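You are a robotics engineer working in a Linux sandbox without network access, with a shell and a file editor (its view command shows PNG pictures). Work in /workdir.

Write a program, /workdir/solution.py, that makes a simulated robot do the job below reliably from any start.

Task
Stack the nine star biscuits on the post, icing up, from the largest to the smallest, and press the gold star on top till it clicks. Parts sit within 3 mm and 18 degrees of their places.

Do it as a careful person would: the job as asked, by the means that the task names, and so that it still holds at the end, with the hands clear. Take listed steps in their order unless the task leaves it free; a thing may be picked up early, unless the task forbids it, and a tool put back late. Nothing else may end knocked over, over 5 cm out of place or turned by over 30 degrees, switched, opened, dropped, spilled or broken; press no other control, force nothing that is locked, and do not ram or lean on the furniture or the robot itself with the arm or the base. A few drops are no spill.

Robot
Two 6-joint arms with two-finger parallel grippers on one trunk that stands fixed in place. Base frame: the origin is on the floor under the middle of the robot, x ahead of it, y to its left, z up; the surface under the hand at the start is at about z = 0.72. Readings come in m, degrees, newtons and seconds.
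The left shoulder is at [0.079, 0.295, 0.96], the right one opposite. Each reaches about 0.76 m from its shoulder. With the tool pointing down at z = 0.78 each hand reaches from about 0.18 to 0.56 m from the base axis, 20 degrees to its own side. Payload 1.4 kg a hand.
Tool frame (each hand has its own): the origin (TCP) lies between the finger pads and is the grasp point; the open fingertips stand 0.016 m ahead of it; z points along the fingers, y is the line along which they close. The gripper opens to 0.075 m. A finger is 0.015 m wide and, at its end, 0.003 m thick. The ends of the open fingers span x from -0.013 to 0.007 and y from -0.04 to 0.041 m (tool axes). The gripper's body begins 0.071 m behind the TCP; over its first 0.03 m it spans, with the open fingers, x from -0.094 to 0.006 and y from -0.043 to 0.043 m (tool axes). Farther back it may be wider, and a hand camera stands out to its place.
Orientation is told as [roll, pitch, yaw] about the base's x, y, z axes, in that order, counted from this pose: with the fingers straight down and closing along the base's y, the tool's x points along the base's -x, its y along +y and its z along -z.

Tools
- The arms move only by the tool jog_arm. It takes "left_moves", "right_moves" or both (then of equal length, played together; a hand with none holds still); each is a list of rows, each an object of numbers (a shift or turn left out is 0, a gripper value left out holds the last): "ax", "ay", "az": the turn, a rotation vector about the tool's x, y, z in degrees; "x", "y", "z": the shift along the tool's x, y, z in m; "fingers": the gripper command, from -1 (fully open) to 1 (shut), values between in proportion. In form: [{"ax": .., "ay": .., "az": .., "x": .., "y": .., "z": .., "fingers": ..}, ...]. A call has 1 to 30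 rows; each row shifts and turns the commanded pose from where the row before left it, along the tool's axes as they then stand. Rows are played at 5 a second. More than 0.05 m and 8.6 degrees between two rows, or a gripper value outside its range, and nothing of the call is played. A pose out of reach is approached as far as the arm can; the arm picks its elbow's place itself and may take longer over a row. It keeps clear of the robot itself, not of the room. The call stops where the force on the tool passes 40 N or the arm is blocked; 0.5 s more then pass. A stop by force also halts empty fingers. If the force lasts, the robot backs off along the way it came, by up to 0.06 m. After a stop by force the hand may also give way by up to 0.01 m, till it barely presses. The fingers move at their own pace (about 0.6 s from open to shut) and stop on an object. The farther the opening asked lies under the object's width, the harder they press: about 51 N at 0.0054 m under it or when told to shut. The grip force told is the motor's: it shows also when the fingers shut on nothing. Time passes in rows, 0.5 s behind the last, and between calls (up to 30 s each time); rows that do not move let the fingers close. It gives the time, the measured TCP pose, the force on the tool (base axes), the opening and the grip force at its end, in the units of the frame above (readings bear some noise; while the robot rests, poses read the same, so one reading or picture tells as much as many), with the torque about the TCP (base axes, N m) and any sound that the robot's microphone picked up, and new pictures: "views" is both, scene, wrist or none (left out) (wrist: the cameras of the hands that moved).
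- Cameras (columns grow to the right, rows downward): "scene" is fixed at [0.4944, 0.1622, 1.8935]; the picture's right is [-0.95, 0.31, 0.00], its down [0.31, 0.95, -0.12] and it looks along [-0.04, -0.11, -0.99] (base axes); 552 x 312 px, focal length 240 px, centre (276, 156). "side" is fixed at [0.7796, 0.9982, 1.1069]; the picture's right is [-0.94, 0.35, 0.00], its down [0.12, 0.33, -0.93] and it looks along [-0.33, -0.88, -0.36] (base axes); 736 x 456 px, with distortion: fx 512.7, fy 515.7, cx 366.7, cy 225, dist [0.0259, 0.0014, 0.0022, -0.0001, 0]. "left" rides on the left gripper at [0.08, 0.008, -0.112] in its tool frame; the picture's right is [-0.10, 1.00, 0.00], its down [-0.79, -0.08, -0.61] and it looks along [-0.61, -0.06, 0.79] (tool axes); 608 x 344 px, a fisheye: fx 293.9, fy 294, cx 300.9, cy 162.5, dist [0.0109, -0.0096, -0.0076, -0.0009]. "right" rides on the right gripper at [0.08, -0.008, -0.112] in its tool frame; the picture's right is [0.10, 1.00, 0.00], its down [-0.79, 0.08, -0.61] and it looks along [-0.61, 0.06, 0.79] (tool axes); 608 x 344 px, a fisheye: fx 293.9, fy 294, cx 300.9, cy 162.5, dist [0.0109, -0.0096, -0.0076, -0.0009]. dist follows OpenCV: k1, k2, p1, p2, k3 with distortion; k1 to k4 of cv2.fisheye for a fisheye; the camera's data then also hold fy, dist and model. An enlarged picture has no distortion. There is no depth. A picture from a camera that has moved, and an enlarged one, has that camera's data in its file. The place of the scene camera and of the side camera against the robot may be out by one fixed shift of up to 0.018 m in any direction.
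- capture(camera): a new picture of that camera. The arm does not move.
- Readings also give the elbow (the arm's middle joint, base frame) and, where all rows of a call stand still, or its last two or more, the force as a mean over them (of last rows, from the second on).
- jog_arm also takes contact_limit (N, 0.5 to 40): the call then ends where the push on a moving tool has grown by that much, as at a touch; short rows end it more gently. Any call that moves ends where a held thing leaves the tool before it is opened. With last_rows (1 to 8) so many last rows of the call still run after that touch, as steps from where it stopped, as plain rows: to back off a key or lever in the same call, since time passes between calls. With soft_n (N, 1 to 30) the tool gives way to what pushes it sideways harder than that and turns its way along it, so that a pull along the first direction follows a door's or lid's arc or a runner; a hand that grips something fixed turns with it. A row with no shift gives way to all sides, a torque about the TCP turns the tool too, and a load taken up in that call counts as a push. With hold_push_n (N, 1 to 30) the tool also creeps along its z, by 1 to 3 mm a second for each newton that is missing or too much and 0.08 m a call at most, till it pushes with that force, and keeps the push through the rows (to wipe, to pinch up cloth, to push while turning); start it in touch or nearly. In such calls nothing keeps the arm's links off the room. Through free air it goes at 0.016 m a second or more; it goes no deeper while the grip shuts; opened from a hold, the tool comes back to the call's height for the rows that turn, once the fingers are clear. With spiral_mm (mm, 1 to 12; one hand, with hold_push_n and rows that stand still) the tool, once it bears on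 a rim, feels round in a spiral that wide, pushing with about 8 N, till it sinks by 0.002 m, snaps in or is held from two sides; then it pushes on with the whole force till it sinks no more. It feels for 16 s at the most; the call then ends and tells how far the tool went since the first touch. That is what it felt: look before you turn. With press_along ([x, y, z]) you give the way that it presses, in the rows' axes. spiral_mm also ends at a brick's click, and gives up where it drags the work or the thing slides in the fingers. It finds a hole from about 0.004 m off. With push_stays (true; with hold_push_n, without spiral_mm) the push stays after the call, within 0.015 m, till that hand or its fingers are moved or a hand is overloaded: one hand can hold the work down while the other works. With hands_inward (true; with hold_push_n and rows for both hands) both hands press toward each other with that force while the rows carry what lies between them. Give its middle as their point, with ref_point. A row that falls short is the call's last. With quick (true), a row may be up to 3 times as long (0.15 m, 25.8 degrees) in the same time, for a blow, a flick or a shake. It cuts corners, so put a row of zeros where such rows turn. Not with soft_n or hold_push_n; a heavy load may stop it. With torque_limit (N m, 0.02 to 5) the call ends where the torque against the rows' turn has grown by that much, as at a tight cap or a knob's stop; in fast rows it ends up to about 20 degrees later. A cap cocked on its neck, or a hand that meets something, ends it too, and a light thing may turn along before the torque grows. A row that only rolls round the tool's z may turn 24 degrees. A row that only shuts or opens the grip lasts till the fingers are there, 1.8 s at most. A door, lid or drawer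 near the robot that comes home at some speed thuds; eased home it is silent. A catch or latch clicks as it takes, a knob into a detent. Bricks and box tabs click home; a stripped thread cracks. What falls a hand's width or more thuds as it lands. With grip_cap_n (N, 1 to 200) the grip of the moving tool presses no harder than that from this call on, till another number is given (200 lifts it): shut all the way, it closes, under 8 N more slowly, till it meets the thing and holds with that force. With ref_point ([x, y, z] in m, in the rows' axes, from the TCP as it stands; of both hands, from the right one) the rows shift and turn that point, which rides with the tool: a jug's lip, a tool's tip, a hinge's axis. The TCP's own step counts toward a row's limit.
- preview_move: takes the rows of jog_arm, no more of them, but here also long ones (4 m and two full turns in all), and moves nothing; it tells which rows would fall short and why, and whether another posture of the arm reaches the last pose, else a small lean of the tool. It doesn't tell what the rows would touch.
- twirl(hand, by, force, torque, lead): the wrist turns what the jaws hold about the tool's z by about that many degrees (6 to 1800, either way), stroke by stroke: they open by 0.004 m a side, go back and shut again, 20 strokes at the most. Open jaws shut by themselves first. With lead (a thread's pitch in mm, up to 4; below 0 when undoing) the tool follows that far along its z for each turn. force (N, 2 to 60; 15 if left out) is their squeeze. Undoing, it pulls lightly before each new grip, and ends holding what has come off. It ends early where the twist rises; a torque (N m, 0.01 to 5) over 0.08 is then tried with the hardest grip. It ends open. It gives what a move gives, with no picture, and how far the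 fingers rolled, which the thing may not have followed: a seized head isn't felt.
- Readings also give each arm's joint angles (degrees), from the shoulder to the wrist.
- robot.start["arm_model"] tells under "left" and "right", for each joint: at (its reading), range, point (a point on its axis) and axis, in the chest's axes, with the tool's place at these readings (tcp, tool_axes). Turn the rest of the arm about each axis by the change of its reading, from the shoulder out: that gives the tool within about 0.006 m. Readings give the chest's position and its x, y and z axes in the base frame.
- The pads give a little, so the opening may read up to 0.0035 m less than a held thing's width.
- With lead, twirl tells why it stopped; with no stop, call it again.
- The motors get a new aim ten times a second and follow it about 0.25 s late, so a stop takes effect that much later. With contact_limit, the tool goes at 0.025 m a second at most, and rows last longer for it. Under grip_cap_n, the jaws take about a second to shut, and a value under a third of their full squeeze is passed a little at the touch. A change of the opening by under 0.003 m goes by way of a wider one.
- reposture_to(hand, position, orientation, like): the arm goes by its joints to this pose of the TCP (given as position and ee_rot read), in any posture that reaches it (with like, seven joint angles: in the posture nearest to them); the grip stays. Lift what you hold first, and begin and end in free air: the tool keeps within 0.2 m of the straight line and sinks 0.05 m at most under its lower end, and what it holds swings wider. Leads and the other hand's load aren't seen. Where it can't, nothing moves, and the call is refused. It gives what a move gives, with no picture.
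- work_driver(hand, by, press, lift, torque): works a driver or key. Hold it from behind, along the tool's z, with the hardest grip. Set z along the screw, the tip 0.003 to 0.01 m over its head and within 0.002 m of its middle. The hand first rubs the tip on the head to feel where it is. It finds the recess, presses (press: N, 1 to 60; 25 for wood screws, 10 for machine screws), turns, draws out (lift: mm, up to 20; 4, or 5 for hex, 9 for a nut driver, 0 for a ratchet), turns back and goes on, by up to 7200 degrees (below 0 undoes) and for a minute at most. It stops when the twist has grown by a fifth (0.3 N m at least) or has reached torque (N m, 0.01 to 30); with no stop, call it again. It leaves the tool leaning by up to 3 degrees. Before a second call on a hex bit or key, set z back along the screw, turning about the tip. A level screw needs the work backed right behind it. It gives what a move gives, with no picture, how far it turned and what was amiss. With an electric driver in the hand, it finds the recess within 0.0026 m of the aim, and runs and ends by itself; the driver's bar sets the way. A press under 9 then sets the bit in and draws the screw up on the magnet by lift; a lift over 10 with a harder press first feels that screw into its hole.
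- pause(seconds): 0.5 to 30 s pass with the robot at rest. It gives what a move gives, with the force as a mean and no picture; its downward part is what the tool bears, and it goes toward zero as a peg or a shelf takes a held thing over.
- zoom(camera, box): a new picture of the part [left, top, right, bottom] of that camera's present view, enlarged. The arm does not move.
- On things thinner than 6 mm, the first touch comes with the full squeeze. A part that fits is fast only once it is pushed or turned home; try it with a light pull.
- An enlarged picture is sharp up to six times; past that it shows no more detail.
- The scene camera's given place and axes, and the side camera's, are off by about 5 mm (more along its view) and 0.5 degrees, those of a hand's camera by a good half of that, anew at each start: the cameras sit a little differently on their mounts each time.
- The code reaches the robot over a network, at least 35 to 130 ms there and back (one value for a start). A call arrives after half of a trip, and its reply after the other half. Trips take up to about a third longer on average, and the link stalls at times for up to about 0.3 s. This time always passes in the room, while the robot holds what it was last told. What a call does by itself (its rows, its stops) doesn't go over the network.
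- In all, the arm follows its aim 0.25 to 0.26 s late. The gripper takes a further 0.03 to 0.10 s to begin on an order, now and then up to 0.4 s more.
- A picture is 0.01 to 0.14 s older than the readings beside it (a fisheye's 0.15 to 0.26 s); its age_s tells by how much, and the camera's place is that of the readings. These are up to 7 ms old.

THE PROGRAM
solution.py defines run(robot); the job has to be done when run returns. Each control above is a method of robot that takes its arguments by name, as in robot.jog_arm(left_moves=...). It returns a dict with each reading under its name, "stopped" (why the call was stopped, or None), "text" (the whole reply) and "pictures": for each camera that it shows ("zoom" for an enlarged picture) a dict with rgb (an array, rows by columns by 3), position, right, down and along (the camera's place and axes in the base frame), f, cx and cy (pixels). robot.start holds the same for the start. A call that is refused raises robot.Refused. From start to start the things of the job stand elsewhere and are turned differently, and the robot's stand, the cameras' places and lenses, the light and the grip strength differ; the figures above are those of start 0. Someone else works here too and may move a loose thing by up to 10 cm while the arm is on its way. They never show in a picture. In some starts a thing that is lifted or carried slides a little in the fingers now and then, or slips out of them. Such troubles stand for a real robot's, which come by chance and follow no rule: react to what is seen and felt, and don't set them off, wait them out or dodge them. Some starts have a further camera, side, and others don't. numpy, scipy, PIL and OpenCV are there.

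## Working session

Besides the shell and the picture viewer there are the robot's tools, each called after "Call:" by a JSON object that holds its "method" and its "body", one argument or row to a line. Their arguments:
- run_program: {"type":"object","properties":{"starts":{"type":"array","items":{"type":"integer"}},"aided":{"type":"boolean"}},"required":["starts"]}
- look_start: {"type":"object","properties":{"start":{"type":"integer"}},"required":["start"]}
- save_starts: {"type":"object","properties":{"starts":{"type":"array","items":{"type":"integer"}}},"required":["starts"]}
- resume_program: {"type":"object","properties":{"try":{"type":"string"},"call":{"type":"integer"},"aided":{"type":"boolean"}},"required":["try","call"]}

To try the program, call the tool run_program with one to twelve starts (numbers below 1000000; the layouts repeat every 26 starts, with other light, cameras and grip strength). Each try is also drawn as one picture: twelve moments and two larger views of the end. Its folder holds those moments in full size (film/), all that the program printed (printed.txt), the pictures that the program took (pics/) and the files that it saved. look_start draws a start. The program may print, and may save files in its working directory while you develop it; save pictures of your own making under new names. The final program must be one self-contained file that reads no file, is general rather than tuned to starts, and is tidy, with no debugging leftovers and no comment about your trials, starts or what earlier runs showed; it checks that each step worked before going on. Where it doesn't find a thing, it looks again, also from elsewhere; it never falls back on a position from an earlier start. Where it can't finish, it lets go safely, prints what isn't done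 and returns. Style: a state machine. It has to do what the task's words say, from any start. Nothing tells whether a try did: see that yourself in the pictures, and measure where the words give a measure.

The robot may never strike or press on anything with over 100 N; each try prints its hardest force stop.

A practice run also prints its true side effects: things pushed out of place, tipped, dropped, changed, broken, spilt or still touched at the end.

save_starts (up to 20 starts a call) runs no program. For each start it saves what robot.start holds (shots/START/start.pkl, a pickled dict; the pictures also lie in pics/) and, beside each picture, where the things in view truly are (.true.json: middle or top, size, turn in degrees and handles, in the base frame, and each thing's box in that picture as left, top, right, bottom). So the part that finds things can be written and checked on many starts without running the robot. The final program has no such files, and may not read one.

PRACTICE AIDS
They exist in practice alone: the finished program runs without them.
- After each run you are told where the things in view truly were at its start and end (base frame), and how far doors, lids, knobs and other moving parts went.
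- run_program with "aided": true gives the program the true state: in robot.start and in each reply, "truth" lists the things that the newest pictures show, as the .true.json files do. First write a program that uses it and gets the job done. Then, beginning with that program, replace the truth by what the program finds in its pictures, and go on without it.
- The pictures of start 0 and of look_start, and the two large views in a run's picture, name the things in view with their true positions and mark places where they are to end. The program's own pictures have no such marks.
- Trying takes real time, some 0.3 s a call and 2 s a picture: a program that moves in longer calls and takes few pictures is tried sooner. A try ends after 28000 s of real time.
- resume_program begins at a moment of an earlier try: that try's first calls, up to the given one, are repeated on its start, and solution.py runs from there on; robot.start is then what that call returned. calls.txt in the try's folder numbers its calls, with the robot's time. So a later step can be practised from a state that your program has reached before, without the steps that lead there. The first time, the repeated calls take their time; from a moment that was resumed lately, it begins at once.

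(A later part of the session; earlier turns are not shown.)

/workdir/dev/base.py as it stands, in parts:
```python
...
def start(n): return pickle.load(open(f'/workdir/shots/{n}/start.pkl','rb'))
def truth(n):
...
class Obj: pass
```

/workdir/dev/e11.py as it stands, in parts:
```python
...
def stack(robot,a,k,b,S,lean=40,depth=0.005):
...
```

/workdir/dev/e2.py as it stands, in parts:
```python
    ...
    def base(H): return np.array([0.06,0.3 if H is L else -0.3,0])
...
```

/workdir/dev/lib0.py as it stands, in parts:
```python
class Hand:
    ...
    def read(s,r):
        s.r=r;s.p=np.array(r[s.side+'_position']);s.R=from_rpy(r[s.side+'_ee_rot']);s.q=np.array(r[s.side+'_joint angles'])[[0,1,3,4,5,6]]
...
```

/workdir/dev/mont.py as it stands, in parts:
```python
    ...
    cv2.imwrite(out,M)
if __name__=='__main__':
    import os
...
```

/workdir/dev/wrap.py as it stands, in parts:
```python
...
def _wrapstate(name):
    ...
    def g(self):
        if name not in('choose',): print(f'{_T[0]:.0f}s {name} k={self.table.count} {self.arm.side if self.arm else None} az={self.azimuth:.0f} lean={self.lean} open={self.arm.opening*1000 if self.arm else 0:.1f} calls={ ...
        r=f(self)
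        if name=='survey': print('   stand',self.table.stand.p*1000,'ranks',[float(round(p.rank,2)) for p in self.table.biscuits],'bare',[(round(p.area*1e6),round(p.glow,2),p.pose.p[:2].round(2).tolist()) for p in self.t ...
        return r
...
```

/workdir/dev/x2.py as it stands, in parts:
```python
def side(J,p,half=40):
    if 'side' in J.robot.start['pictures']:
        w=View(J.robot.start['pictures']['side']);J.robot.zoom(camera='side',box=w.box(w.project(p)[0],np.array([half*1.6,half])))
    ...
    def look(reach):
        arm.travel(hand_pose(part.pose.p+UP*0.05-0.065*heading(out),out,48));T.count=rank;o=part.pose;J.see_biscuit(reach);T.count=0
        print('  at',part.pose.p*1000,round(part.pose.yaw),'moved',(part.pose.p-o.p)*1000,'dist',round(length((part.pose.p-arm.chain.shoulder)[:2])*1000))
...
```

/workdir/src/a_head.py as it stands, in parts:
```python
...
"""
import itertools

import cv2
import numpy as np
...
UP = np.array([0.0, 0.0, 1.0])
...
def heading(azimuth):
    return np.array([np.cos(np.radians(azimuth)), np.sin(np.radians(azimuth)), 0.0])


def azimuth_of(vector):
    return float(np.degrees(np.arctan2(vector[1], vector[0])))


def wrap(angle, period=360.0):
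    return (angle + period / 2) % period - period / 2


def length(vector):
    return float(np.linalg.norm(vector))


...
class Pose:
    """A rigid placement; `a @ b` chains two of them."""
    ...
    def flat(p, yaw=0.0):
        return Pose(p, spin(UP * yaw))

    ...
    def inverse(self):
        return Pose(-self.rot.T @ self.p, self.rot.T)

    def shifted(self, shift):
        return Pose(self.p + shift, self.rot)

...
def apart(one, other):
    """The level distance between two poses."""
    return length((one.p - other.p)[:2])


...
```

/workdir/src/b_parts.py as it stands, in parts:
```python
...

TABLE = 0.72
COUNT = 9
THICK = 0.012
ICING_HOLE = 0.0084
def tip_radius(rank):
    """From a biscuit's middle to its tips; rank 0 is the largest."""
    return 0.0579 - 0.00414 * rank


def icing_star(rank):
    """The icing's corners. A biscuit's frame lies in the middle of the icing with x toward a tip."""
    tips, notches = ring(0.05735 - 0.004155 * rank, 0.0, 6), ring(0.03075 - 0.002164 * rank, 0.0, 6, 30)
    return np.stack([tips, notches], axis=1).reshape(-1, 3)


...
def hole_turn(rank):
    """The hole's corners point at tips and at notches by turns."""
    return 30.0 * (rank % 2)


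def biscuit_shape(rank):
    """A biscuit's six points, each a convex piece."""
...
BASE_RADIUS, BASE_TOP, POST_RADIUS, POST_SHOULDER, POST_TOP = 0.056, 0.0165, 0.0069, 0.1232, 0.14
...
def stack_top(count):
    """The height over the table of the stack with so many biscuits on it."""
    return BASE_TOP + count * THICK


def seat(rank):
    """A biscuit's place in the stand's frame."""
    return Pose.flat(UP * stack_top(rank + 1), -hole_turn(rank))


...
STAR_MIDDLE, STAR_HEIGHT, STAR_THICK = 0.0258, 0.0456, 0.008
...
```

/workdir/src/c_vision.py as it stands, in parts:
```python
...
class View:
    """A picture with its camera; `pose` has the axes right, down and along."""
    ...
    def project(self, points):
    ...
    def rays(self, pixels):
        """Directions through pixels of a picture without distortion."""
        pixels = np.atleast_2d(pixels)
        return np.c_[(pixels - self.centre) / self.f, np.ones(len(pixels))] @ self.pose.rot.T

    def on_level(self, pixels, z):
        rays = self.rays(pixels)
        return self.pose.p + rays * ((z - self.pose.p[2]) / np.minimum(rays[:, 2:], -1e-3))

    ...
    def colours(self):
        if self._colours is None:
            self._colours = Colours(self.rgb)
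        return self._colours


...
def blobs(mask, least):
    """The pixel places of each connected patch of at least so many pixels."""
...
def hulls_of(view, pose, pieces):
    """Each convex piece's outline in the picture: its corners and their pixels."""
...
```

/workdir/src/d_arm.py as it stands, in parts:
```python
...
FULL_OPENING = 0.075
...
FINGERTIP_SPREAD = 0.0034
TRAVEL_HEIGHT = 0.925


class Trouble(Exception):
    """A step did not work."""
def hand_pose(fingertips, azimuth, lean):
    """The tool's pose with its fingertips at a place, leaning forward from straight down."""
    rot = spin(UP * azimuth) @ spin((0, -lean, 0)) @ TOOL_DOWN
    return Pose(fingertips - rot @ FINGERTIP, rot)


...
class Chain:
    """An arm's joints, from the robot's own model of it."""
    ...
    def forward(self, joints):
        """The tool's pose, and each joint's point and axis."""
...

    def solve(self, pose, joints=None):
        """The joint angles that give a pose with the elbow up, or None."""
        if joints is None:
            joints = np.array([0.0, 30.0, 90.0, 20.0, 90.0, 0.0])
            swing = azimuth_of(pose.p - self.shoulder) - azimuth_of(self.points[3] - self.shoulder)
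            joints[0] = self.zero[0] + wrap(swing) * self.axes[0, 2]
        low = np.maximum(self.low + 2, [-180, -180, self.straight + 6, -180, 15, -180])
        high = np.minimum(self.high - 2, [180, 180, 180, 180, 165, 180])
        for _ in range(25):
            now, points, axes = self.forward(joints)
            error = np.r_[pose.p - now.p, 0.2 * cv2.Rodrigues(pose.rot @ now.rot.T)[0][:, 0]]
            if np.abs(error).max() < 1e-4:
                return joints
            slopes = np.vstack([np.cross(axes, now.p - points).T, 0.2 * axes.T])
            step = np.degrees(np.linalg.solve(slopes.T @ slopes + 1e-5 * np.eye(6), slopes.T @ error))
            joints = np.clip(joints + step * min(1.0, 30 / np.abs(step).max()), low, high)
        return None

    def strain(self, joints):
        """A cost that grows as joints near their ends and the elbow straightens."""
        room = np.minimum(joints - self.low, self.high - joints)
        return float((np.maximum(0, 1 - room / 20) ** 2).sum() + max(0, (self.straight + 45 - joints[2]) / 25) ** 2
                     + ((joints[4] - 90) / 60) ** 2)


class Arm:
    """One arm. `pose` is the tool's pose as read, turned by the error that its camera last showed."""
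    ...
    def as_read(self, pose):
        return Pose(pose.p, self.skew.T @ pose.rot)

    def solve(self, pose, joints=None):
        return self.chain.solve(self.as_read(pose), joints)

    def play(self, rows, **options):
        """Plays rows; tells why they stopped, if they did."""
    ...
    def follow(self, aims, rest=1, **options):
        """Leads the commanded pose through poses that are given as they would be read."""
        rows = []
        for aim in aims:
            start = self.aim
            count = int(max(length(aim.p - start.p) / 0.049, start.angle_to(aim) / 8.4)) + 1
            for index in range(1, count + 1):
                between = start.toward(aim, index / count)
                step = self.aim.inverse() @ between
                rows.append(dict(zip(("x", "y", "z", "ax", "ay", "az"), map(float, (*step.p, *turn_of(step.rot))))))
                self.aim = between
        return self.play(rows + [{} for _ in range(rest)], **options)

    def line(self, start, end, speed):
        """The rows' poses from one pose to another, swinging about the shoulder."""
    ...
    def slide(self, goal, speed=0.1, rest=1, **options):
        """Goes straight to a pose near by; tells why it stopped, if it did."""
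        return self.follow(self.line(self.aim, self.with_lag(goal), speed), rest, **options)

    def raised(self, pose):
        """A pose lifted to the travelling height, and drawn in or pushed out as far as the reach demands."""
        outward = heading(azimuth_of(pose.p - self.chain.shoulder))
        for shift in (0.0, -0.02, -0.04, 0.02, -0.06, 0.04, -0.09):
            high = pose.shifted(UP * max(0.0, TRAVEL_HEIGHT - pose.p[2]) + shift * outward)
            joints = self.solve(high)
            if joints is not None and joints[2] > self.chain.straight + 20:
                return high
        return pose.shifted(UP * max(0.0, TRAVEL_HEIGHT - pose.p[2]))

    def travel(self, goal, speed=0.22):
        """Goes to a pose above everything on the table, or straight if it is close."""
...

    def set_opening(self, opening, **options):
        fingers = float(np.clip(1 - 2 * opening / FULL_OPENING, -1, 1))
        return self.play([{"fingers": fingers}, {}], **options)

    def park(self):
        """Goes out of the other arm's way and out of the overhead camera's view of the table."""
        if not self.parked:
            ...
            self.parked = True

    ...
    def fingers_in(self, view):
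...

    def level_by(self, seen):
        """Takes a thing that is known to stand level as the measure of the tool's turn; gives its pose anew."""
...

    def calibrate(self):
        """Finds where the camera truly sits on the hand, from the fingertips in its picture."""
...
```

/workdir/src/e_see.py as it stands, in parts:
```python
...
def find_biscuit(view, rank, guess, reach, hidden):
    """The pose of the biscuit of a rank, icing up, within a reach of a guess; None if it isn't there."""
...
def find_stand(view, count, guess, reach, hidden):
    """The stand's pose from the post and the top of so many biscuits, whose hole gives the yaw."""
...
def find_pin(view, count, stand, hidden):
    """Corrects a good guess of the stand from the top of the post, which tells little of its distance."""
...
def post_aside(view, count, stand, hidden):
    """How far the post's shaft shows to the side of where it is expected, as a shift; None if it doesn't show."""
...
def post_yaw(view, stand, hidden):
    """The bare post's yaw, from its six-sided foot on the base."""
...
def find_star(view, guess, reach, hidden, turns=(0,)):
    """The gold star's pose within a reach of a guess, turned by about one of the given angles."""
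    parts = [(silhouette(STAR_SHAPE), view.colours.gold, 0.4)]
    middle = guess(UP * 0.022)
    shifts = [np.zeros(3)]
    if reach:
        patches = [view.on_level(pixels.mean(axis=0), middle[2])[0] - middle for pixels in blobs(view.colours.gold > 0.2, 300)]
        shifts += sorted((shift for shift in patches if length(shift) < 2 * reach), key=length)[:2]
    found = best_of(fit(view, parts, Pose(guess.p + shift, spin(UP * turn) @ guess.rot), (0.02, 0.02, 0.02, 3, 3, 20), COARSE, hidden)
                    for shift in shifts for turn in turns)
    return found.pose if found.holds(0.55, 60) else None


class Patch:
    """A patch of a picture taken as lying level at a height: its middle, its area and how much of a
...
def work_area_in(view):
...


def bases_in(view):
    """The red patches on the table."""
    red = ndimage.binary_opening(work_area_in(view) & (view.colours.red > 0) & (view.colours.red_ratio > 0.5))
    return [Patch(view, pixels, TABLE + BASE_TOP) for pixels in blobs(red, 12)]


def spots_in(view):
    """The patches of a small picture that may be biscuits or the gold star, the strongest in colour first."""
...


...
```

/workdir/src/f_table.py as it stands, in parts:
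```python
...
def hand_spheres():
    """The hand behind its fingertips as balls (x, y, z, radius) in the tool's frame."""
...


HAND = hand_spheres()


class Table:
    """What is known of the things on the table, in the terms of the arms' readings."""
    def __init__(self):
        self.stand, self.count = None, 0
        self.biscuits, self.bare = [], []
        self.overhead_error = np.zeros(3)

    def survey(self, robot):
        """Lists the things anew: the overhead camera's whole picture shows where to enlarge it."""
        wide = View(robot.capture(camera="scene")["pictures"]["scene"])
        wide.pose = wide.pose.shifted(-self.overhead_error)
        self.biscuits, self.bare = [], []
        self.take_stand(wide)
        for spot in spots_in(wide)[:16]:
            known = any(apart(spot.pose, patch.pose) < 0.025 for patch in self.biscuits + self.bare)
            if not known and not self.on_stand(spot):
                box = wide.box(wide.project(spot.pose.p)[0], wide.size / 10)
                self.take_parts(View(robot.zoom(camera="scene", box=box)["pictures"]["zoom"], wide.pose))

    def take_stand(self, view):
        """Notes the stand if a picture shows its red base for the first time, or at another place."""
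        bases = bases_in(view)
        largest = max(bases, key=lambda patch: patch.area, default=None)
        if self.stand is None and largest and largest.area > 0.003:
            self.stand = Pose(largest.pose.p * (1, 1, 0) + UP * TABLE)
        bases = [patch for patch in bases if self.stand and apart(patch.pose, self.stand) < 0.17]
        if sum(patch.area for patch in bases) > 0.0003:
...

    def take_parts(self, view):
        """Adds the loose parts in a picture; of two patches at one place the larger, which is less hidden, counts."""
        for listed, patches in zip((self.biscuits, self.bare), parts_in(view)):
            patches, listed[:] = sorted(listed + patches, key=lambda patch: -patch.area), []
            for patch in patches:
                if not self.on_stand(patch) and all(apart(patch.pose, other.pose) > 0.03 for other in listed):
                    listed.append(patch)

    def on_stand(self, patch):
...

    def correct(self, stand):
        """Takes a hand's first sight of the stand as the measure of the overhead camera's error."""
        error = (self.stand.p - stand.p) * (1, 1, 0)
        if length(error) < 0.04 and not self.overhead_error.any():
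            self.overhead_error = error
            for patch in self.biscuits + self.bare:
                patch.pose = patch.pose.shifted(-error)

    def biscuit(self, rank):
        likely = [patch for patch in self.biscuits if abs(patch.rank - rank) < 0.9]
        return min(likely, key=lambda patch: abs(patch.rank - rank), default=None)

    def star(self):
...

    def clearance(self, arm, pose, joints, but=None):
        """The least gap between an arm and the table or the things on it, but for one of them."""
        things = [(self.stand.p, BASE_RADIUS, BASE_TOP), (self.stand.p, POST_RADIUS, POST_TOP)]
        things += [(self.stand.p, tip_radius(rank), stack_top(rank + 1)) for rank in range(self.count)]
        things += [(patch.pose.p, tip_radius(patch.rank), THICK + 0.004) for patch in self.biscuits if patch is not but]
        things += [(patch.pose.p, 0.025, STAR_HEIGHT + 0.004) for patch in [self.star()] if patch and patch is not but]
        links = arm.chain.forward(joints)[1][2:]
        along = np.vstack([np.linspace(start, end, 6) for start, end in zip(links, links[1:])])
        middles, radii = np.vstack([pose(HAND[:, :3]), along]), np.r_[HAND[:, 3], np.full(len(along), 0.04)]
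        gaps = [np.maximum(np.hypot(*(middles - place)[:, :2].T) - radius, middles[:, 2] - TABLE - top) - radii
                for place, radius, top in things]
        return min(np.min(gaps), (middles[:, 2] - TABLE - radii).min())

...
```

```bash
cd /workdir; cat > /tmp/r1.py <<'E'
exec(open('/workdir/dev/base.py').read())
r=Obj();r.start=start(0);a=Arm(r,'right')
print(a.chain.shoulder,a.chain.straight)
for z in (0.727,0.745,0.78):
  for lean in (36,42,48,52,55,57,60,63,66):
    out=[]
    for lim in (31,36,42):
        best=0
        for d in np.arange(0.6,0.8,0.001):
            q=a.solve(hand_pose(np.array([a.chain.shoulder[0]+d,a.chain.shoulder[1],z]),0,lean))
            if q is not None and q[2]>=lim: best=d
        out.append(round(best,3))
    print(z,lean,out)
for n in range(26):
    s=start(n);B,S,F,sh=truth(n);r.start=s;sh_=[Chain(s,x).shoulder for x in('left','right')]
    D=lambda t:min(length((np.array(t['centre'])-p)[:2]) for p in sh_)
    print(n,[(k,round(D(t),3),t['foot_top_z'][0]) for k,t in enumerate(B) if D(t)>0.665],'star',round(D(F),3),F['foot_top_z'][0],'near',round(min(D(t) for t in B+[F]),3),len(B))
E
python3 /tmp/r1.py
```

```text
[ 0.1 -0.3  0.9] 13.7582595823623
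0.727 36 [np.float64(0.64), np.float64(0.636), np.float64(0.63)]
0.727 42 [np.float64(0.664), np.float64(0.66), np.float64(0.654)]
0.727 48 [np.float64(0.686), np.float64(0.682), np.float64(0.676)]
0.727 52 [np.float64(0.699), np.float64(0.696), np.float64(0.69)]
0.727 55 [np.float64(0.709), np.float64(0.705), np.float64(0.699)]
0.727 57 [np.float64(0.715), np.float64(0.711), np.float64(0.705)]
0.727 60 [np.float64(0.723), np.float64(0.719), np.float64(0.713)]
0.727 63 [np.float64(0.73), np.float64(0.726), np.float64(0.72)]
0.727 66 [np.float64(0.737), np.float64(0.733), np.float64(0.727)]
0.745 36 [np.float64(0.639), np.float64(0.635), np.float64(0.629)]
0.745 42 [np.float64(0.664), np.float64(0.66), np.float64(0.654)]
0.745 48 [np.float64(0.686), np.float64(0.683), np.float64(0.677)]
0.745 52 [np.float64(0.7), np.float64(0.697), np.float64(0.691)]
0.745 55 [np.float64(0.71), np.float64(0.706), np.float64(0.7)]
0.745 57 [np.float64(0.716), np.float64(0.712), np.float64(0.706)]
0.745 60 [np.float64(0.725), np.float64(0.721), np.float64(0.715)]
0.745 63 [np.float64(0.733), np.float64(0.729), np.float64(0.723)]
0.745 66 [np.float64(0.739), np.float64(0.736), np.float64(0.73)]
0.78 36 [np.float64(0.636), np.float64(0.632), np.float64(0.627)]
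0.78 42 [np.float64(0.662), np.float64(0.658), np.float64(0.652)]
0.78 48 [np.float64(0.686), np.float64(0.682), np.float64(0.676)]
0.78 52 [np.float64(0.7), np.float64(0.697), np.float64(0.691)]
0.78 55 [np.float64(0.711), np.float64(0.707), np.float64(0.701)]
0.78 57 [np.float64(0.717), np.float64(0.713), np.float64(0.708)]
0.78 60 [np.float64(0.726), np.float64(0.723), np.float64(0.717)]
0.78 63 [np.float64(0.735), np.float64(0.731), np.float64(0.725)]
0.78 66 [np.float64(0.743), np.float64(0.739), np.float64(0.733)]
0 [] star 0.587 0.724 near 0.32 9
1 [] star 0.672 0.72 near 0.183 9
2 [(3, 0.732, 0.72)] star 0.497 0.724 near 0.229 9
3 [(5, 0.674, 0.72)] star 0.652 0.72 near 0.284 9
4 [] star 0.612 0.724 near 0.304 9
5 [] star 0.738 0.72 near 0.286 9
6 [] star 0.699 0.72 near 0.253 9
7 [] star 0.604 0.72 near 0.275 9
8 [] star 0.357 0.72 near 0.347 9
9 [(3, 0.672, 0.72)] star 0.721 0.72 near 0.232 9
10 [(0, 0.686, 0.72), (6, 0.703, 0.72)] star 0.309 0.72 near 0.309 9
11 [] star 0.511 0.72 near 0.243 9
12 [] star 0.306 0.72 near 0.233 9
13 [] star 0.67 0.72 near 0.334 9
14 [(0, 0.694, 0.72), (6, 0.711, 0.72)] star 0.579 0.724 near 0.298 9
15 [(8, 0.714, 0.72)] star 0.643 0.72 near 0.302 9
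16 [] star 0.687 0.72 near 0.218 9
17 [] star 0.487 0.72 near 0.311 9
18 [] star 0.304 0.72 near 0.204 9
19 [(6, 0.722, 0.72)] star 0.237 0.72 near 0.177 9
20 [] star 0.57 0.72 near 0.305 9
21 [] star 0.39 0.724 near 0.311 9
22 [] star 0.265 0.72 near 0.265 9
23 [] star 0.621 0.72 near 0.252 9
24 [] star 0.562 0.72 near 0.237 9
25 [(0, 0.682, 0.72)] star 0.514 0.72 near 0.285 9
```

```bash
cd /workdir; cp -r src /tmp/src_v1; python3 - <<'E'
import re
def sub(f,a,b,n=1):
    s=open(f).read();assert s.count(a)>=1,(f,a);open(f,'w').write(s.replace(a,b) if n==0 else s.replace(a,b,n))
sub('src/a_head.py','import itertools\n','import itertools\nfrom collections import namedtuple\n')
f='src/d_arm.py'
sub(f,'TRAVEL_HEIGHT = 0.925\n','TRAVEL_HEIGHT = 0.935\nELBOW_STOP, ELBOW_PLANNED, ELBOW_EASY = 17.5, 22, 30\nLIGHT_GRIP, FULL_GRIP = 1, 200\n')
sub(f,'''    def solve(self, pose, joints=None):
        """The joint angles that give a pose with the elbow up, or None."""''','''    def solve(self, pose, joints=None, bend=ELBOW_PLANNED):
        """The joint angles that give a pose with the elbow up and at least so far bent, or None."""''')
sub(f,'self.straight + 6, -180, 15','self.straight + bend, -180, 15')
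sub(f,'''    def solve(self, pose, joints=None):
        return self.chain.solve(self.as_read(pose), joints)
''','''    def solve(self, pose, joints=None, bend=ELBOW_PLANNED):
        return self.chain.solve(self.as_read(pose), joints, bend)

    def drawn_in(self, aim):
        """An aim brought so near that the elbow stays off its stop, beyond which the hand would plunge."""
        outward = (aim.p - self.chain.shoulder) * (1, 1, 0)
        if length(outward) > 0.42:
            for shift in np.arange(0.0, 0.05, 0.0015):
                nearer = aim.shifted(-shift * outward / length(outward))
                if self.chain.solve(nearer, bend=ELBOW_STOP) is not None:
                    return nearer
        return aim
''')
sub(f,'''        for aim in aims:
            start = self.aim''','''        for aim in map(self.drawn_in, aims):
            start = self.aim''')
sub(f,'''            joints = self.solve(high)
            if joints is not None and joints[2] > self.chain.straight + 20:
''','''            if self.solve(high, bend=ELBOW_EASY) is not None:
''')
sub(f,'''    def set_opening(self, opening, **options):
        fingers = float(np.clip(1 - 2 * opening / FULL_OPENING, -1, 1))
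        return self.play([{"fingers": fingers}, {}], **options)''','''    def set_opening(self, opening, force=FULL_GRIP):
        fingers = float(np.clip(1 - 2 * opening / FULL_OPENING, -1, 1))
        self.play([{"fingers": fingers}, {}], grip_cap_n=force)''')
f='src/e_see.py'
sub(f,'''    shifts = [np.zeros(3)]
    if reach:
        patches = [view.on_level(pixels.mean(axis=0), middle[2])[0] - middle for pixels in blobs(view.colours.gold > 0.2, 300)]
        shifts += sorted((shift for shift in patches if length(shift) < 2 * reach), key=length)[:2]
''','''    shifts = []
    for pixels in blobs(view.colours.gold > 0.2, 300) if reach else ():
        ray = view.rays(pixels.mean(axis=0))[0]
        places = view.pose.p + ray * length(middle - view.pose.p) / length(ray), view.on_level(pixels.mean(axis=0), middle[2])[0]
        shifts += [place - middle for place in places if length(place - middle) < 2 * reach]
    shifts = [np.zeros(3)] + sorted(shifts, key=length)[:3]
''')
sub(f,'''def bases_in(view):
    """The red patches on the table."""
    red = ndimage.binary_opening(work_area_in(view) & (view.colours.red > 0) & (view.colours.red_ratio > 0.5))
    return [Patch(view, pixels, TABLE + BASE_TOP) for pixels in blobs(red, 12)]
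''','''def base_in(view, near=None):
    """Where the stand's red base shows, if it does: bare, or else between the biscuits' points near a known place."""
    red = ndimage.binary_opening(work_area_in(view) & (view.colours.red > 0) & (view.colours.red_ratio > 0.5))
    patches = [view.on_level(pixels, TABLE + BASE_TOP)[:, :2] for pixels in blobs(red, 12)]
    if near is not None:
        patches = [points for points in patches if length(points.mean(axis=0) - near.p[:2]) < 0.17]
    largest = max(patches, key=len, default=None)
    if largest is None:
        return None
    together = np.vstack([points for points in patches if length(points.mean(axis=0) - largest.mean(axis=0)) < 0.11])
    middle, radius = cv2.minEnclosingCircle(together.astype(np.float32))
    return Pose((*middle, TABLE)) if 0.6 < radius / BASE_RADIUS < 1.4 else None
''')
f='src/f_table.py'
s=open(f).read()
a=s.index('        self.overhead_error = np.zeros(3)');b=s.index('    def take_parts')
s=s[:a]+'''
    def survey(self, robot):
        """Lists the things anew: the overhead camera's whole picture shows where to enlarge it."""
        wide = View(robot.capture(camera="scene")["pictures"]["scene"])

        def enlarged(pose):
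            box = wide.box(wide.project(pose.p)[0], wide.size / 10)
            return View(robot.zoom(camera="scene", box=box)["pictures"]["zoom"], wide.pose)

        base = base_in(enlarged(self.stand), self.stand) if self.count else base_in(wide)
        if base and (self.stand is None or apart(base, self.stand) > 0.03):
            self.stand = Pose(base.p, (self.stand or base).rot)
        self.biscuits, self.bare = [], []
        for spot in spots_in(wide)[:16]:
            known = any(apart(spot.pose, patch.pose) < 0.025 for patch in self.biscuits + self.bare)
            if not known and not self.on_stand(spot):
                self.take_parts(enlarged(spot.pose))

'''+s[b:]
a=s.index('    def correct(');b=s.index('    def biscuit(')
s=s[:a]+s[b:]
a=s.index('    def clearance')
s=s[:a]+'''    def clearance(self, arm, pose, joints, floor, but):
        """The least gap between an arm and the sheets' rims or the things on the table, but for one of them."""
        things = [(self.stand.p, BASE_RADIUS, BASE_TOP), (self.stand.p, POST_RADIUS, POST_TOP)]
        things += [(self.stand.p, tip_radius(rank), stack_top(rank + 1)) for rank in range(self.count)]
        things += [(patch.pose.p, tip_radius(patch.rank), THICK + 0.004) for patch in self.biscuits if patch is not but]
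        things += [(patch.pose.p, 0.025, STAR_HEIGHT + 0.004) for patch in [self.star()] if patch and patch is not but]
        links = arm.chain.forward(joints)[1][2:]
        along = np.vstack([np.linspace(start, end, 6) for start, end in zip(links, links[1:])])
        middles, radii = np.vstack([pose(HAND[:, :3]), along]), np.r_[HAND[:, 3], np.full(len(along), 0.04)]
        gaps = [np.maximum(np.hypot(*(middles - place)[:, :2].T) - radius, middles[:, 2] - floor - top) - radii
                for place, radius, top in things]
        return min(np.min(gaps), (middles[:, 2] - floor - RIM - radii)[FINGER_BALLS:].min())

    def cost(self, arm, poses, floor, but=None):
        """How ill an arm goes through some poses, with the table at a height; infinite if it can't."""
        total, joints = 0.0, None
        for pose in poses:
            joints = arm.solve(pose, joints)
            gap = -1 if joints is None else self.clearance(arm, pose, joints, floor, but)
            if gap < 0.003:
                return np.inf
            total += arm.chain.strain(joints) + 3 * max(0.0, 1 - gap / 0.02) ** 2
        return total / len(poses)
'''
s=s.replace('HAND = hand_spheres()\n','HAND, FINGER_BALLS = hand_spheres(), 4\n')
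open(f,'w').write(s)
sub('src/b_parts.py','TABLE = 0.72\n','TABLE = 0.72\nRIM = 0.009\n')
E
cat > /tmp/s1.py <<'E'
exec(open('/workdir/dev/base.py').read())
for n in range(26):
    s=start(n);B,S,F,sh=truth(n);b=base_in(View(s['pictures']['scene']))
    print(n,None if b is None else (b.p[:2]-(S['centre'][:2] if S else 0))*1000,end=' | ')
E
python3 /tmp/s1.py
```

```text
0 [-7.7  6.3] | 1 [ -5.6 -10. ] | 2 [-11.4  14. ] | 3 [-3.6 -0.9] | 4 [-3.8  5.1] | 5 [ 4.4 -8.6] | 6 [ -2.6 -17.2] | 7 [471.4  76.8] | 8 [14.2 -1.5] | 9 [ 0.  -0.1] | 10 [3.8 1.3] | 11 [ 2.2 -6.4] | 12 [  6.4 -22.1] | 13 [-7.6  6.4] | 14 [8.3 3.8] | 15 [ 0.1 15.8] | 16 [-0.  -5.2] | 17 [ 4.2 11.3] | 18 [-3.   7.6] | 19 [-2.4  6.4] | 20 [ 7.  -3.8] | 21 [-11.1   0.4] | 22 [ 5.  -9.5] | 23 [ 2.2 -4.3] | 24 [-1.4 10.5] | 25 [ 5.4 10.1] | 
```

```bash
cd /workdir; cat > src/g_grips.py <<'E'


# ---------------------------------------------------------------- ways to take a part

HOLE_DEPTH, HOLE_SPREAD = 0.005, 0.0105
PINCH_DEPTH = 0.009
STAR_OPENING = 0.055

# The hand comes along an azimuth, leans forward, and stops short of the part's middle if that is out of reach.
Way = namedtuple("Way", "arm azimuth lean short")


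def on_biscuit(biscuit, way):
    """The hand with its shut fingertips in a biscuit's hole or, if it stops short, beside two of its points."""
    twice = np.radians(2 * way.lean)
    back, down = (way.short, PINCH_DEPTH) if way.short else (0.0012 + HOLE_DEPTH * np.cos(twice), HOLE_DEPTH * np.sin(twice))
    return hand_pose(biscuit.p - back * heading(way.azimuth) - down * UP, way.azimuth, way.lean)


def on_star(star, way):
    """The hand with its pads at the gold star's plate, clear of the socket."""
    rot = hand_pose(np.zeros(3), way.azimuth, way.lean).rot
    return Pose(star.p + UP * (0.031 + 0.25 * way.short) - way.short * heading(way.azimuth) - 0.006 * rot[:, 2], rot)


def before(pose, way, back=0.02, rise=0.05):
    """Where the hand stops to look before it goes on to a pose."""
    return pose.shifted(UP * rise - back * heading(way.azimuth))


def cheapest(offers, cost_of):
    """Of (cost, way) pairs, the way that costs least with a further cost added; None if none will do."""
    least, best = np.inf, None
    for cost, way in sorted(offers, key=lambda offer: offer[0]):
        if cost < least and (cost := cost + cost_of(way)) < least:
            least, best = cost, way
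    return best


def way_to_post(table, way):
    """The cost and the way of bringing the next biscuit to the post with its hole turned to suit."""
    stand, arm = table.stand, way.arm
    corner = stand.yaw + (30 - hole_turn(table.count) if way.short else 0)
    nearest = corner + 60 * np.floor((azimuth_of(stand.p - arm.chain.shoulder) - corner) / 60)
    ways = [way._replace(azimuth=azimuth) for azimuth in (nearest, nearest + 60)]
    costs = [table.cost(arm, [on_biscuit(Pose(stand(UP * (POST_TOP + z))), way) for z in (0.06, 0.025)], stand.p[2]) for way in ways]
    return min(costs), ways[int(np.argmin(costs))]


def way_to_biscuit(table, part, arms, busy):
    """The best way to take the next biscuit: by its hole, which spares the brittle points, wherever that is in reach."""
    biscuit, radius = part.pose, tip_radius(table.count)

    def offers(shorts, corner, most_askew):
        for arm, lean in itertools.product(arms, (30, 36, 42, 48, 52, 55)):
            outward = azimuth_of(biscuit.p - arm.chain.shoulder)
            fixed = way_to_post(table, Way(arm, outward, lean, shorts[0]))[0] + ((lean - 41) / 10) ** 2 + 0.3 * (arm is not busy)
            for askew, sixth, short in itertools.product(np.linspace(-most_askew, most_askew, 5), (0, -1, 1), shorts):
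                azimuth = outward + wrap(corner - outward, 60) + 60 * sixth + askew
                if length(on_biscuit(biscuit, way := Way(arm, azimuth, lean, short)).p - arm.chain.shoulder) < 0.76:
                    yield fixed + (askew / 14) ** 2 + 100 * short, way

    def cost_of(way):
        grip = on_biscuit(biscuit, way)
        return table.cost(way.arm, [grip, before(grip, way)], biscuit.p[2] - THICK, part)

    fits_between_fingers = np.degrees(np.arcsin(min(0.74, (FULL_OPENING / 2 - 0.004) / radius))) - 30
    return (cheapest(offers([0.0], biscuit.yaw + hole_turn(table.count), 20), cost_of)
            or cheapest(offers(np.linspace(0.275 * radius + 0.01, 0.62 * radius + 0.007, 3), biscuit.yaw + 30, fits_between_fingers), cost_of))


def way_to_star(table, part, arms, busy):
    """The best way to take the gold star by its flat sides."""
    star = part.pose

    def offers():
        for arm, lean in itertools.product(arms, (24, 32, 40, 48, 55, 60, 63)):
            at_post = Way(arm, azimuth_of(table.stand.p - arm.chain.shoulder), lean, 0.0)
            fixed = table.cost(arm, [on_star(Pose(table.stand(UP * z)), at_post) for z in (0.125, 0.16)], table.stand.p[2])
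            fixed += ((lean - 32) / 15) ** 2 + 0.3 * (arm is not busy)
            outward = azimuth_of(star.p - arm.chain.shoulder)
            for askew, short, half in itertools.product(range(-60, 61, 15), (0.0, 0.008, 0.013), (0, -1, 1)):
                way = Way(arm, outward + wrap(star.yaw - outward, 180) + 180 * half + askew, lean, short)
                if abs(way.azimuth - outward) < 110 and length(on_star(star, way).p - arm.chain.shoulder) < 0.76:
                    yield fixed + (askew / 25) ** 2 + 200 * short, way

    def cost_of(way):
        grip = on_star(star, way)
        return table.cost(way.arm, [grip, before(grip, way, 0.03, 0.04)], star.p[2], part)

    return cheapest(offers(), cost_of)
E
rm src/g_job.py; cat > src/h_job.py <<'E'


# ---------------------------------------------------------------- the job

SETBACKS = 14


class Job:
    """The state machine: each state does one step, checks it and gives the next state."""

    def __init__(self, robot):
        self.robot, self.table = robot, Table()
        self.arms = [Arm(robot, side) for side in ("left", "right")]
        self.way = Way(self.arms[0], 0.0, 0.0, 0.0)
        self.part, self.held = None, None

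    @property
    def arm(self):
        return self.way.arm

    def run(self):
        state, setbacks = self.prepare, 0
        while state:
            try:
                state = state()
            except (Trouble, self.robot.Refused) as trouble:
                setbacks += 1
                print(f"{state.__name__}: {trouble}")
                state = self.survey if setbacks < SETBACKS else None

    def take(self, way):
        """Gives the table to one arm."""
        for arm in self.arms:
            if arm is not way.arm:
                arm.park()
        self.way = way

    # Finding one's way

    def prepare(self):
        for arm in self.arms:
            for reach, lean in ((0.5, 55), (0.42, 30), (0.56, 62)):
                arm.travel(hand_pose(np.array([reach, 0.3 * arm.sign, 0.95]), 0, lean))
                if arm.calibrate():
                    break
            arm.park()
        return self.survey

    def survey(self):
        for arm in self.arms:
            arm.park()
        self.table.survey(self.robot)
        if self.table.stand is None:
            raise Trouble("the stand is not in sight")
        return self.inspect

    def lookout(self):
        """The hand's pose from which its camera sees the top of the stack and the post."""
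        _, azimuth, lean, short = self.way
        camera = (hand_pose(np.zeros(3), 0, lean) @ self.arm.mount).p
        height = POST_TOP + 0.04
        radius = tip_radius(max(self.table.count - 1, 0))
        away = (height + camera[2] - stack_top(self.table.count)) * np.tan(np.radians(lean + 7)) + 0.8 * radius
        back = np.clip(away + camera[0], 0.04 + short, 0.16)
        return hand_pose(self.table.stand.p + UP * height - back * heading(azimuth), azimuth, lean)

    def look_at_stand(self):
        return self.arm.look(self.table.stand(UP * 0.1), 0.15)

    def inspect(self):
        """Looks at the stand from near by."""
        table = self.table
        arm = min(self.arms, key=lambda arm: length(table.stand.p - arm.chain.shoulder))
        self.take(Way(arm, azimuth_of(table.stand.p - arm.chain.shoulder), 30, 0.0))
        arm.travel(self.lookout())
        view = self.look_at_stand()
        stand = find_stand(view, table.count, table.stand, 0.05, arm.fingers_in(view))
        if stand is None:
            raise Trouble("the stand is not where it was seen")
        table.stand = arm.level_by(stand)
        if table.count == 0:
            view = arm.look(table.stand(UP * 0.03), 0.03)
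            yaw = post_yaw(view, table.stand, arm.fingers_in(view))
            if yaw is not None:
                table.stand = Pose.flat(table.stand.p, yaw)
        return self.choose

    # The biscuits

    def choose(self):
        table = self.table
        if table.count == COUNT:
            return self.choose_star
        self.part = table.next_biscuit()
        if self.part is None:
            raise Trouble(f"biscuit {table.count + 1} is not in sight")
        way = way_to_biscuit(table, self.part, self.arms, self.arm)
        if way is None:
            raise Trouble(f"biscuit {table.count + 1} is out of reach")
        self.take(way)
        return self.approach

    def see_biscuit(self, reach):
        rank = self.table.count
        view = self.arm.look(self.part.pose.p, tip_radius(rank) + reach + 0.005)
        seen = find_biscuit(view, rank, self.part.pose, reach, self.arm.fingers_in(view))
        if seen is None:
            raise Trouble(f"biscuit {rank + 1} is not where it was seen")
        self.part.pose = self.arm.level_by(seen)

    def approach(self):
        arm, expected = self.arm, self.part.pose
        arm.travel(before(on_biscuit(expected, self.way), self.way))
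        self.see_biscuit(0.04)
        way = way_to_biscuit(self.table, self.part, [arm], arm)
        if way is None or abs(way.azimuth - self.way.azimuth) > 25 or apart(expected, self.part.pose) > 0.03:
            return self.choose
        self.way = way
        return self.pick

    def pick(self):
        """Spreads the fingertips in the hole, or else pinches two points with the lightest grip."""
        arm, way, rank = self.arm, self.way, self.table.count
        ready = min(FULL_OPENING, 1.5 * tip_radius(rank) + 0.012) if way.short else 0.0
        arm.set_opening(ready)
        rise = 0.016 + max(0, way.lean - 44) * 0.0015
        arm.reach(before(on_biscuit(self.part.pose, way), way, 0.0, rise), 0.1, 0.003, 1)
        self.see_biscuit(0.01)
        grip = on_biscuit(self.part.pose, way)
        arm.reach(grip, 0.03, 0.001, 4)
        if way.short:
            arm.set_opening(0.0, LIGHT_GRIP)
        else:
            arm.set_opening(HOLE_SPREAD)
        if not self.holding():
            self.let_go()
            raise Trouble(f"the fingers did not take biscuit {rank + 1}")
        yaw = way.azimuth + (30 if way.short else hole_turn(rank))
        self.held = grip.inverse() @ Pose.flat(self.part.pose.p - UP * 0.001, yaw)
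        arm.slide(before(arm.pose, way, 0.005, 0.025), 0.06, 0)
        return self.carry

    def holding(self):
        """Whether the fingers' opening is that of the grip on the part."""
        if self.table.count == COUNT:
            return 0.003 < self.arm.opening < 0.011
        if self.way.short:
            return -0.003 < self.arm.opening - tip_radius(self.table.count) < 0.007
        return 0.004 < self.arm.opening < HOLE_SPREAD - 0.0018

    def let_go(self):
        arm, self.held = self.arm, None
        if self.table.count == COUNT:
            arm.set_opening(STAR_OPENING)
        elif self.way.short:
            arm.set_opening(tip_radius(self.table.count) + 0.025, LIGHT_GRIP)
        else:
            arm.set_opening(0.002)
            if arm.opening > 0.004:
                arm.set_opening(0.008)

    def hand_for(self, height):
        """The hand's pose that holds the biscuit level over the post, turned to suit it."""
        turned = (hand_pose(np.zeros(3), self.way.azimuth, self.way.lean) @ self.held).yaw
        yaw = turned + wrap((self.table.stand @ seat(self.table.count)).yaw - turned, 60)
        return Pose.flat(self.table.stand.p + UP * height, yaw) @ self.held.inverse()

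    def see_held(self, view):
        """Finds how the biscuit sits on the fingers now; gives the outlines of both."""
        arm, rank = self.arm, self.table.count
        if not self.holding():
            raise Trouble(f"biscuit {rank + 1} slipped off the fingers")
        fingers = arm.fingers_in(view)
        seen = find_biscuit(view, rank, arm.pose @ self.held, 0.0, fingers)
        if seen is not None:
            self.held = arm.pose.inverse() @ seen
        return fingers + hulls_of(view, arm.pose @ self.held, biscuit_shape(rank))

    def carry(self):
        arm, table = self.arm, self.table
        self.way = way_to_post(table, self.way)[1]
        arm.travel(self.lookout(), 0.16)
        view = self.look_at_stand()
        stand = find_stand(view, table.count, table.stand, 0.05, self.see_held(view))
        if stand is None:
            raise Trouble("the stand is not where it was seen")
        table.stand = arm.level_by(stand)
        return self.thread

    def thread(self):
        """Lowers the hole over the pin and lets the biscuit slide down the post."""
        arm, table = self.arm, self.table
        arm.slide(self.hand_for(POST_TOP + THICK + 0.01 + 0.6 * tip_radius(table.count)), rest=2)
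        view = arm.look(table.stand(UP * (POST_TOP + 0.015)), 0.065)
        stand = find_pin(view, table.count, table.stand, self.see_held(view))
        if stand is None:
            raise Trouble("the pin is not under the biscuit")
        table.stand = Pose.flat(stand(UP * POST_TOP) - UP * POST_TOP, table.stand.yaw)
        for _ in range(4):
            arm.reach(self.hand_for(POST_TOP + THICK + 0.003), 0.06, 0.0012, 3)
            view = arm.look(table.stand(UP * (POST_TOP - 0.005)), 0.06)
            aside = post_aside(view, table.count, table.stand, self.see_held(view))
            if aside is None:
                raise Trouble("the post is not under the biscuit")
            table.stand = table.stand.shifted(aside)
            if apart(arm.pose @ self.held, table.stand) < 0.0018:
                break
        if arm.reach(self.hand_for(POST_TOP + 0.0055), 0.025, 0.0012, 3) > 0.003 or not self.holding():
            raise Trouble("the hole did not go over the pin")
        self.let_go()
        return self.check

    def check(self):
        """Makes sure that the biscuit lies on the stack."""
        arm, table = self.arm, self.table
        arm.travel(self.lookout())
        view = self.look_at_stand()
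        stand = find_stand(view, table.count + 1, table.stand, 0.015, arm.fingers_in(view))
        stand = stand and arm.level_by(stand)
        if stand is None or abs(stand.p[2] - table.stand.p[2]) > 0.006 or abs(wrap(stand.yaw - table.stand.yaw, 60)) > 24:
            raise Trouble(f"biscuit {table.count + 1} does not lie on the stack")
        table.stand, table.count = stand, table.count + 1
        table.biscuits.remove(self.part)
        return self.choose

    # The gold star

    def choose_star(self):
        """Picks the arm and the way from which to look at the star."""
        self.part = self.table.star()
        if self.part is None:
            raise Trouble("the gold star is not in sight")
        self.part.pose = Pose(self.part.pose.p * (1, 1, 0) + UP * TABLE)

        def outlook(way):
            return before(hand_pose(self.part.pose.p, way.azimuth, way.lean), way, way.short, 0.08)

        way = cheapest([(((lean - 36) / 15) ** 2 + abs(aside) / 100 + 5 * back,
                         Way(arm, azimuth_of(self.part.pose.p - arm.chain.shoulder) + aside, lean, back))
                        for arm, lean, aside, back in itertools.product(self.arms, (36, 46, 54), (0, -35, 35), (0.03, 0.06))],
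                       lambda way: self.table.cost(way.arm, [outlook(way)], TABLE))
        if way is None:
            raise Trouble("the gold star is out of reach")
        self.take(way)
        self.arm.travel(outlook(way))
        self.arm.set_opening(STAR_OPENING)
        self.see_star(0.04, range(0, 180, 30))
        return self.approach_star

    def see_star(self, reach, turns=(0,)):
        view = self.arm.look(self.part.pose(UP * 0.022), 0.03 + reach)
        seen = find_star(view, self.part.pose, reach, self.arm.fingers_in(view), turns)
        if seen is None or seen.tilt > 15:
            raise Trouble("the gold star does not stand where it was seen")
        self.part.pose = self.arm.level_by(seen)

    def approach_star(self):
        way = way_to_star(self.table, self.part, self.arms, self.arm)
        if way is None:
            raise Trouble("the gold star is out of reach")
        self.take(way)
        self.arm.travel(before(on_star(self.part.pose, way), way, 0.03, 0.04))
        self.arm.set_opening(STAR_OPENING)
        self.see_star(0.03)
        return self.pick_star

    def pick_star(self):
        arm, way = self.arm, self.way
        arm.reach(before(on_star(self.part.pose, way), way, 0.005, 0.008), 0.08, 0.003, 1)
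        self.see_star(0.0)
        arm.reach(on_star(self.part.pose, way), 0.04, 0.001, 3)
        arm.set_opening(0.012)
        arm.set_opening(0.0)
        if not self.holding():
            self.let_go()
            raise Trouble("the fingers did not take the gold star flat")
        self.held = arm.pose.inverse() @ Pose.flat(self.part.pose.p, way.azimuth)
        arm.slide(before(arm.pose, way, 0.01, 0.03), 0.06, 0)
        return self.carry_star


def run(robot):
    Job(robot).run()
E
python3 - <<'E'
def sub(f,a,b,n=1):
    s=open(f).read();assert s.count(a)>=1,(f,a);open(f,'w').write(s.replace(a,b) if n==0 else s.replace(a,b,n))
sub('/workdir/src/f_table.py','''    def biscuit(self, rank):
        likely = [patch for patch in self.biscuits if abs(patch.rank - rank) < 0.9]
        return min(likely, key=lambda patch: abs(patch.rank - rank), default=None)
''','''    def next_biscuit(self):
        """The largest biscuit, if all are in sight or its size is the one that is due."""
        nearest = min(self.biscuits, key=lambda patch: abs(patch.rank - self.count), default=None)
        if len(self.biscuits) == COUNT - self.count:
            return min(self.biscuits, key=lambda patch: patch.rank)
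        return nearest if nearest and abs(nearest.rank - self.count) < 0.55 else None
''')
sub('/workdir/dev/wrap.py',"{self.arm.side if self.arm else None} az={self.azimuth:.0f} lean={self.lean} open={self.arm.opening*1000 if self.arm else 0:.1f}","{self.arm.side} az={self.way.azimuth:.0f} lean={self.way.lean} short={self.way.short*1000:.0f} open={self.arm.opening*1000:.1f}")
E
cat > /tmp/t5.py <<'E'
exec(open('/workdir/dev/base.py').read())
for n in map(int,sys.argv[1:]):
    r=Obj();r.start=start(n);B,S,F,sh=truth(n);J=Job(r);T=J.table
    T.stand=Pose.flat([*(S['centre'][:2] if S else (0.47,0.08)),0.72],30)
    ps=[]
    for k,t in enumerate(B):
        p=Obj();p.pose=Pose.flat([*t['centre'][:2],t['foot_top_z'][1]],t['yaw']);p.rank=k;ps.append(p)
    f=Obj();f.pose=Pose.flat([*F['centre'][:2],F['foot_top_z'][0]],F['yaw']);f.area=5e-4;f.glow=1;T.bare=[f]
    out=[];t0=time.time()
    for k in range(10):
        T.biscuits=ps[k:];T.count=k;p=(ps+[f])[k]
        w=(way_to_biscuit if k<9 else way_to_star)(T,p,J.arms,J.arms[1])
        if w is None: out.append(f'{k}:XXXX');continue
        rel=wrap(w.azimuth-azimuth_of(p.pose.p-w.arm.chain.shoulder))
        sk=wrap(w.azimuth-p.pose.yaw-(30 if w.short else hole_turn(k)),60) if k<9 else wrap(w.azimuth-p.pose.yaw,180)
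        if k==9 or w.lean>48 or w.short or w.lean<36: out.append(f'{k}:{w.arm.side[0]} L{w.lean} rel{rel:.0f} sk{sk:.0f} sh{w.short*1000:.0f} |')
    print(n,' '.join(out),round(time.time()-t0,1),flush=True)
E
python3 /tmp/t5.py $(seq 0 12) > /tmp/o1 & python3 /tmp/t5.py $(seq 13 25) > /tmp/o2; wait; cat /tmp/o1 /tmp/o2
```

```text
0 9:r L40 rel-54 sk30 sh0 | 1.5
1 9:r L48 rel-1 sk0 sh0 | 1.6
2 3:XXXX 9:r L32 rel-14 sk0 sh0 | 3.8
3 9:r L48 rel8 sk0 sh0 | 1.1
4 9:r L32 rel-2 sk0 sh0 | 1.0
5 9:XXXX 3.2
6 9:r L55 rel17 sk-30 sh8 | 1.9
7 9:r L40 rel40 sk-30 sh0 | 1.2
8 9:l L32 rel-39 sk0 sh0 | 0.9
9 9:r L60 rel13 sk0 sh13 | 1.7
10 0:l L52 rel-0 sk0 sh0 | 6:l L48 rel9 sk0 sh23 | 9:r L32 rel26 sk0 sh0 | 2.4
11 9:r L40 rel-31 sk0 sh0 | 1.2
12 9:r L32 rel5 sk0 sh0 | 1.5
13 9:r L48 rel-10 sk30 sh0 | 1.4
14 0:l L52 rel5 sk0 sh0 | 6:l L52 rel15 sk-9 sh23 | 9:r L32 rel4 sk0 sh0 | 4.2
15 8:XXXX 9:r L48 rel24 sk-15 sh0 | 4.0
16 9:r L55 rel24 sk-45 sh0 | 2.4
17 9:r L32 rel20 sk0 sh0 | 0.9
18 9:r L32 rel-45 sk0 sh0 | 0.8
19 6:XXXX 9:r L32 rel-74 sk0 sh0 | 3.0
20 9:r L32 rel29 sk0 sh0 | 0.8
21 9:r L32 rel-13 sk0 sh0 | 1.3
22 9:r L32 rel34 sk0 sh0 | 0.8
23 9:r L40 rel-39 sk15 sh0 | 0.9
24 9:r L32 rel-25 sk0 sh0 | 1.2
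25 0:l L52 rel16 sk-10 sh0 | 9:r L32 rel-18 sk0 sh0 | 2.0
```

```bash
cd /workdir; cat > /tmp/t6.py <<'E'
exec(open('/workdir/dev/base.py').read())
def setup(n):
    r=Obj();r.start=start(n);B,S,F,sh=truth(n);J=Job(r);T=J.table
    T.stand=Pose.flat([*(S['centre'][:2] if S else (0.47,0.08)),0.72],30)
    ps=[]
    for k,t in enumerate(B):
        p=Obj();p.pose=Pose.flat([*t['centre'][:2],t['foot_top_z'][1]],t['yaw']);p.rank=k;ps.append(p)
    f=Obj();f.pose=Pose.flat([*F['centre'][:2],F['foot_top_z'][0]],F['yaw']);f.area=5e-4;f.glow=1;T.bare=[f]
    return J,T,ps+[f],sh
if __name__=='__main__':
  im=[]
  for n,k in ((2,3),(15,8),(19,6),(5,9),(9,9),(14,6)):
    J,T,ps,sh=setup(n);p=ps[k];T.count=k;T.biscuits=ps[k:9]
    for a in J.arms:
        d=length((p.pose.p-a.chain.shoulder)[:2]);o=azimuth_of(p.pose.p-a.chain.shoulder)
        print(n,k,a.side,round(d,3),'out',round(o),'notch/plate rel',round(wrap(p.pose.yaw+30-o,60) if k<9 else wrap(p.pose.yaw-o,180)))
    I=np.full((420,560,3),255,np.uint8);px=lambda q:(int(280-q[1]*400),int(400-q[0]*450*400/450))
    for s in sh:
        c=Pose.flat(s['centre'],s['yaw'])(np.array([(1,1,0),(1,-1,0),(-1,-1,0),(-1,1,0)])*[0.19,0.11,0]);cv2.polylines(I,[np.array([px(q) for q in c])],True,(90,90,90))
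    for j,q in enumerate(ps[:9]):
        cv2.polylines(I,[np.array([px(u) for u in q.pose(icing_star(j))])],True,(0,0,255) if j==k else (0,150,0) if j>k else (200,200,200));cv2.putText(I,str(j),px(q.pose.p),0,0.4,(0,0,0))
    cv2.line(I,px(ps[9].pose([0.02,0,0])),px(ps[9].pose([-0.02,0,0])),(0,180,230),3);cv2.circle(I,px(T.stand.p),22,(0,0,150))
    for a in J.arms: cv2.circle(I,px(a.chain.shoulder),4,(0,0,0),-1);cv2.circle(I,px(a.chain.shoulder),280,(255,150,150))
    cv2.putText(I,str(n),(5,20),0,0.7,(0,0,0));im.append(I)
  cv2.imwrite('/tmp/m.png',np.vstack([np.hstack(im[:3]),np.hstack(im[3:])]))
E
python3 /tmp/t6.py
```

```text
2 3 left 1.06 out -48 notch/plate rel 8
2 3 right 0.732 out -15 notch/plate rel -25
15 8 left 0.714 out -8 notch/plate rel 30
15 8 right 0.87 out 36 notch/plate rel -14
19 6 left 0.722 out 1 notch/plate rel 29
19 6 right 0.944 out 40 notch/plate rel -10
5 9 left 0.743 out -24 notch/plate rel 6
5 9 right 0.738 out 24 notch/plate rel -42
9 9 left 1.001 out -45 notch/plate rel 50
9 9 right 0.721 out -8 notch/plate rel 13
14 6 left 0.711 out 5 notch/plate rel 24
14 6 right 0.973 out 43 notch/plate rel -14
```

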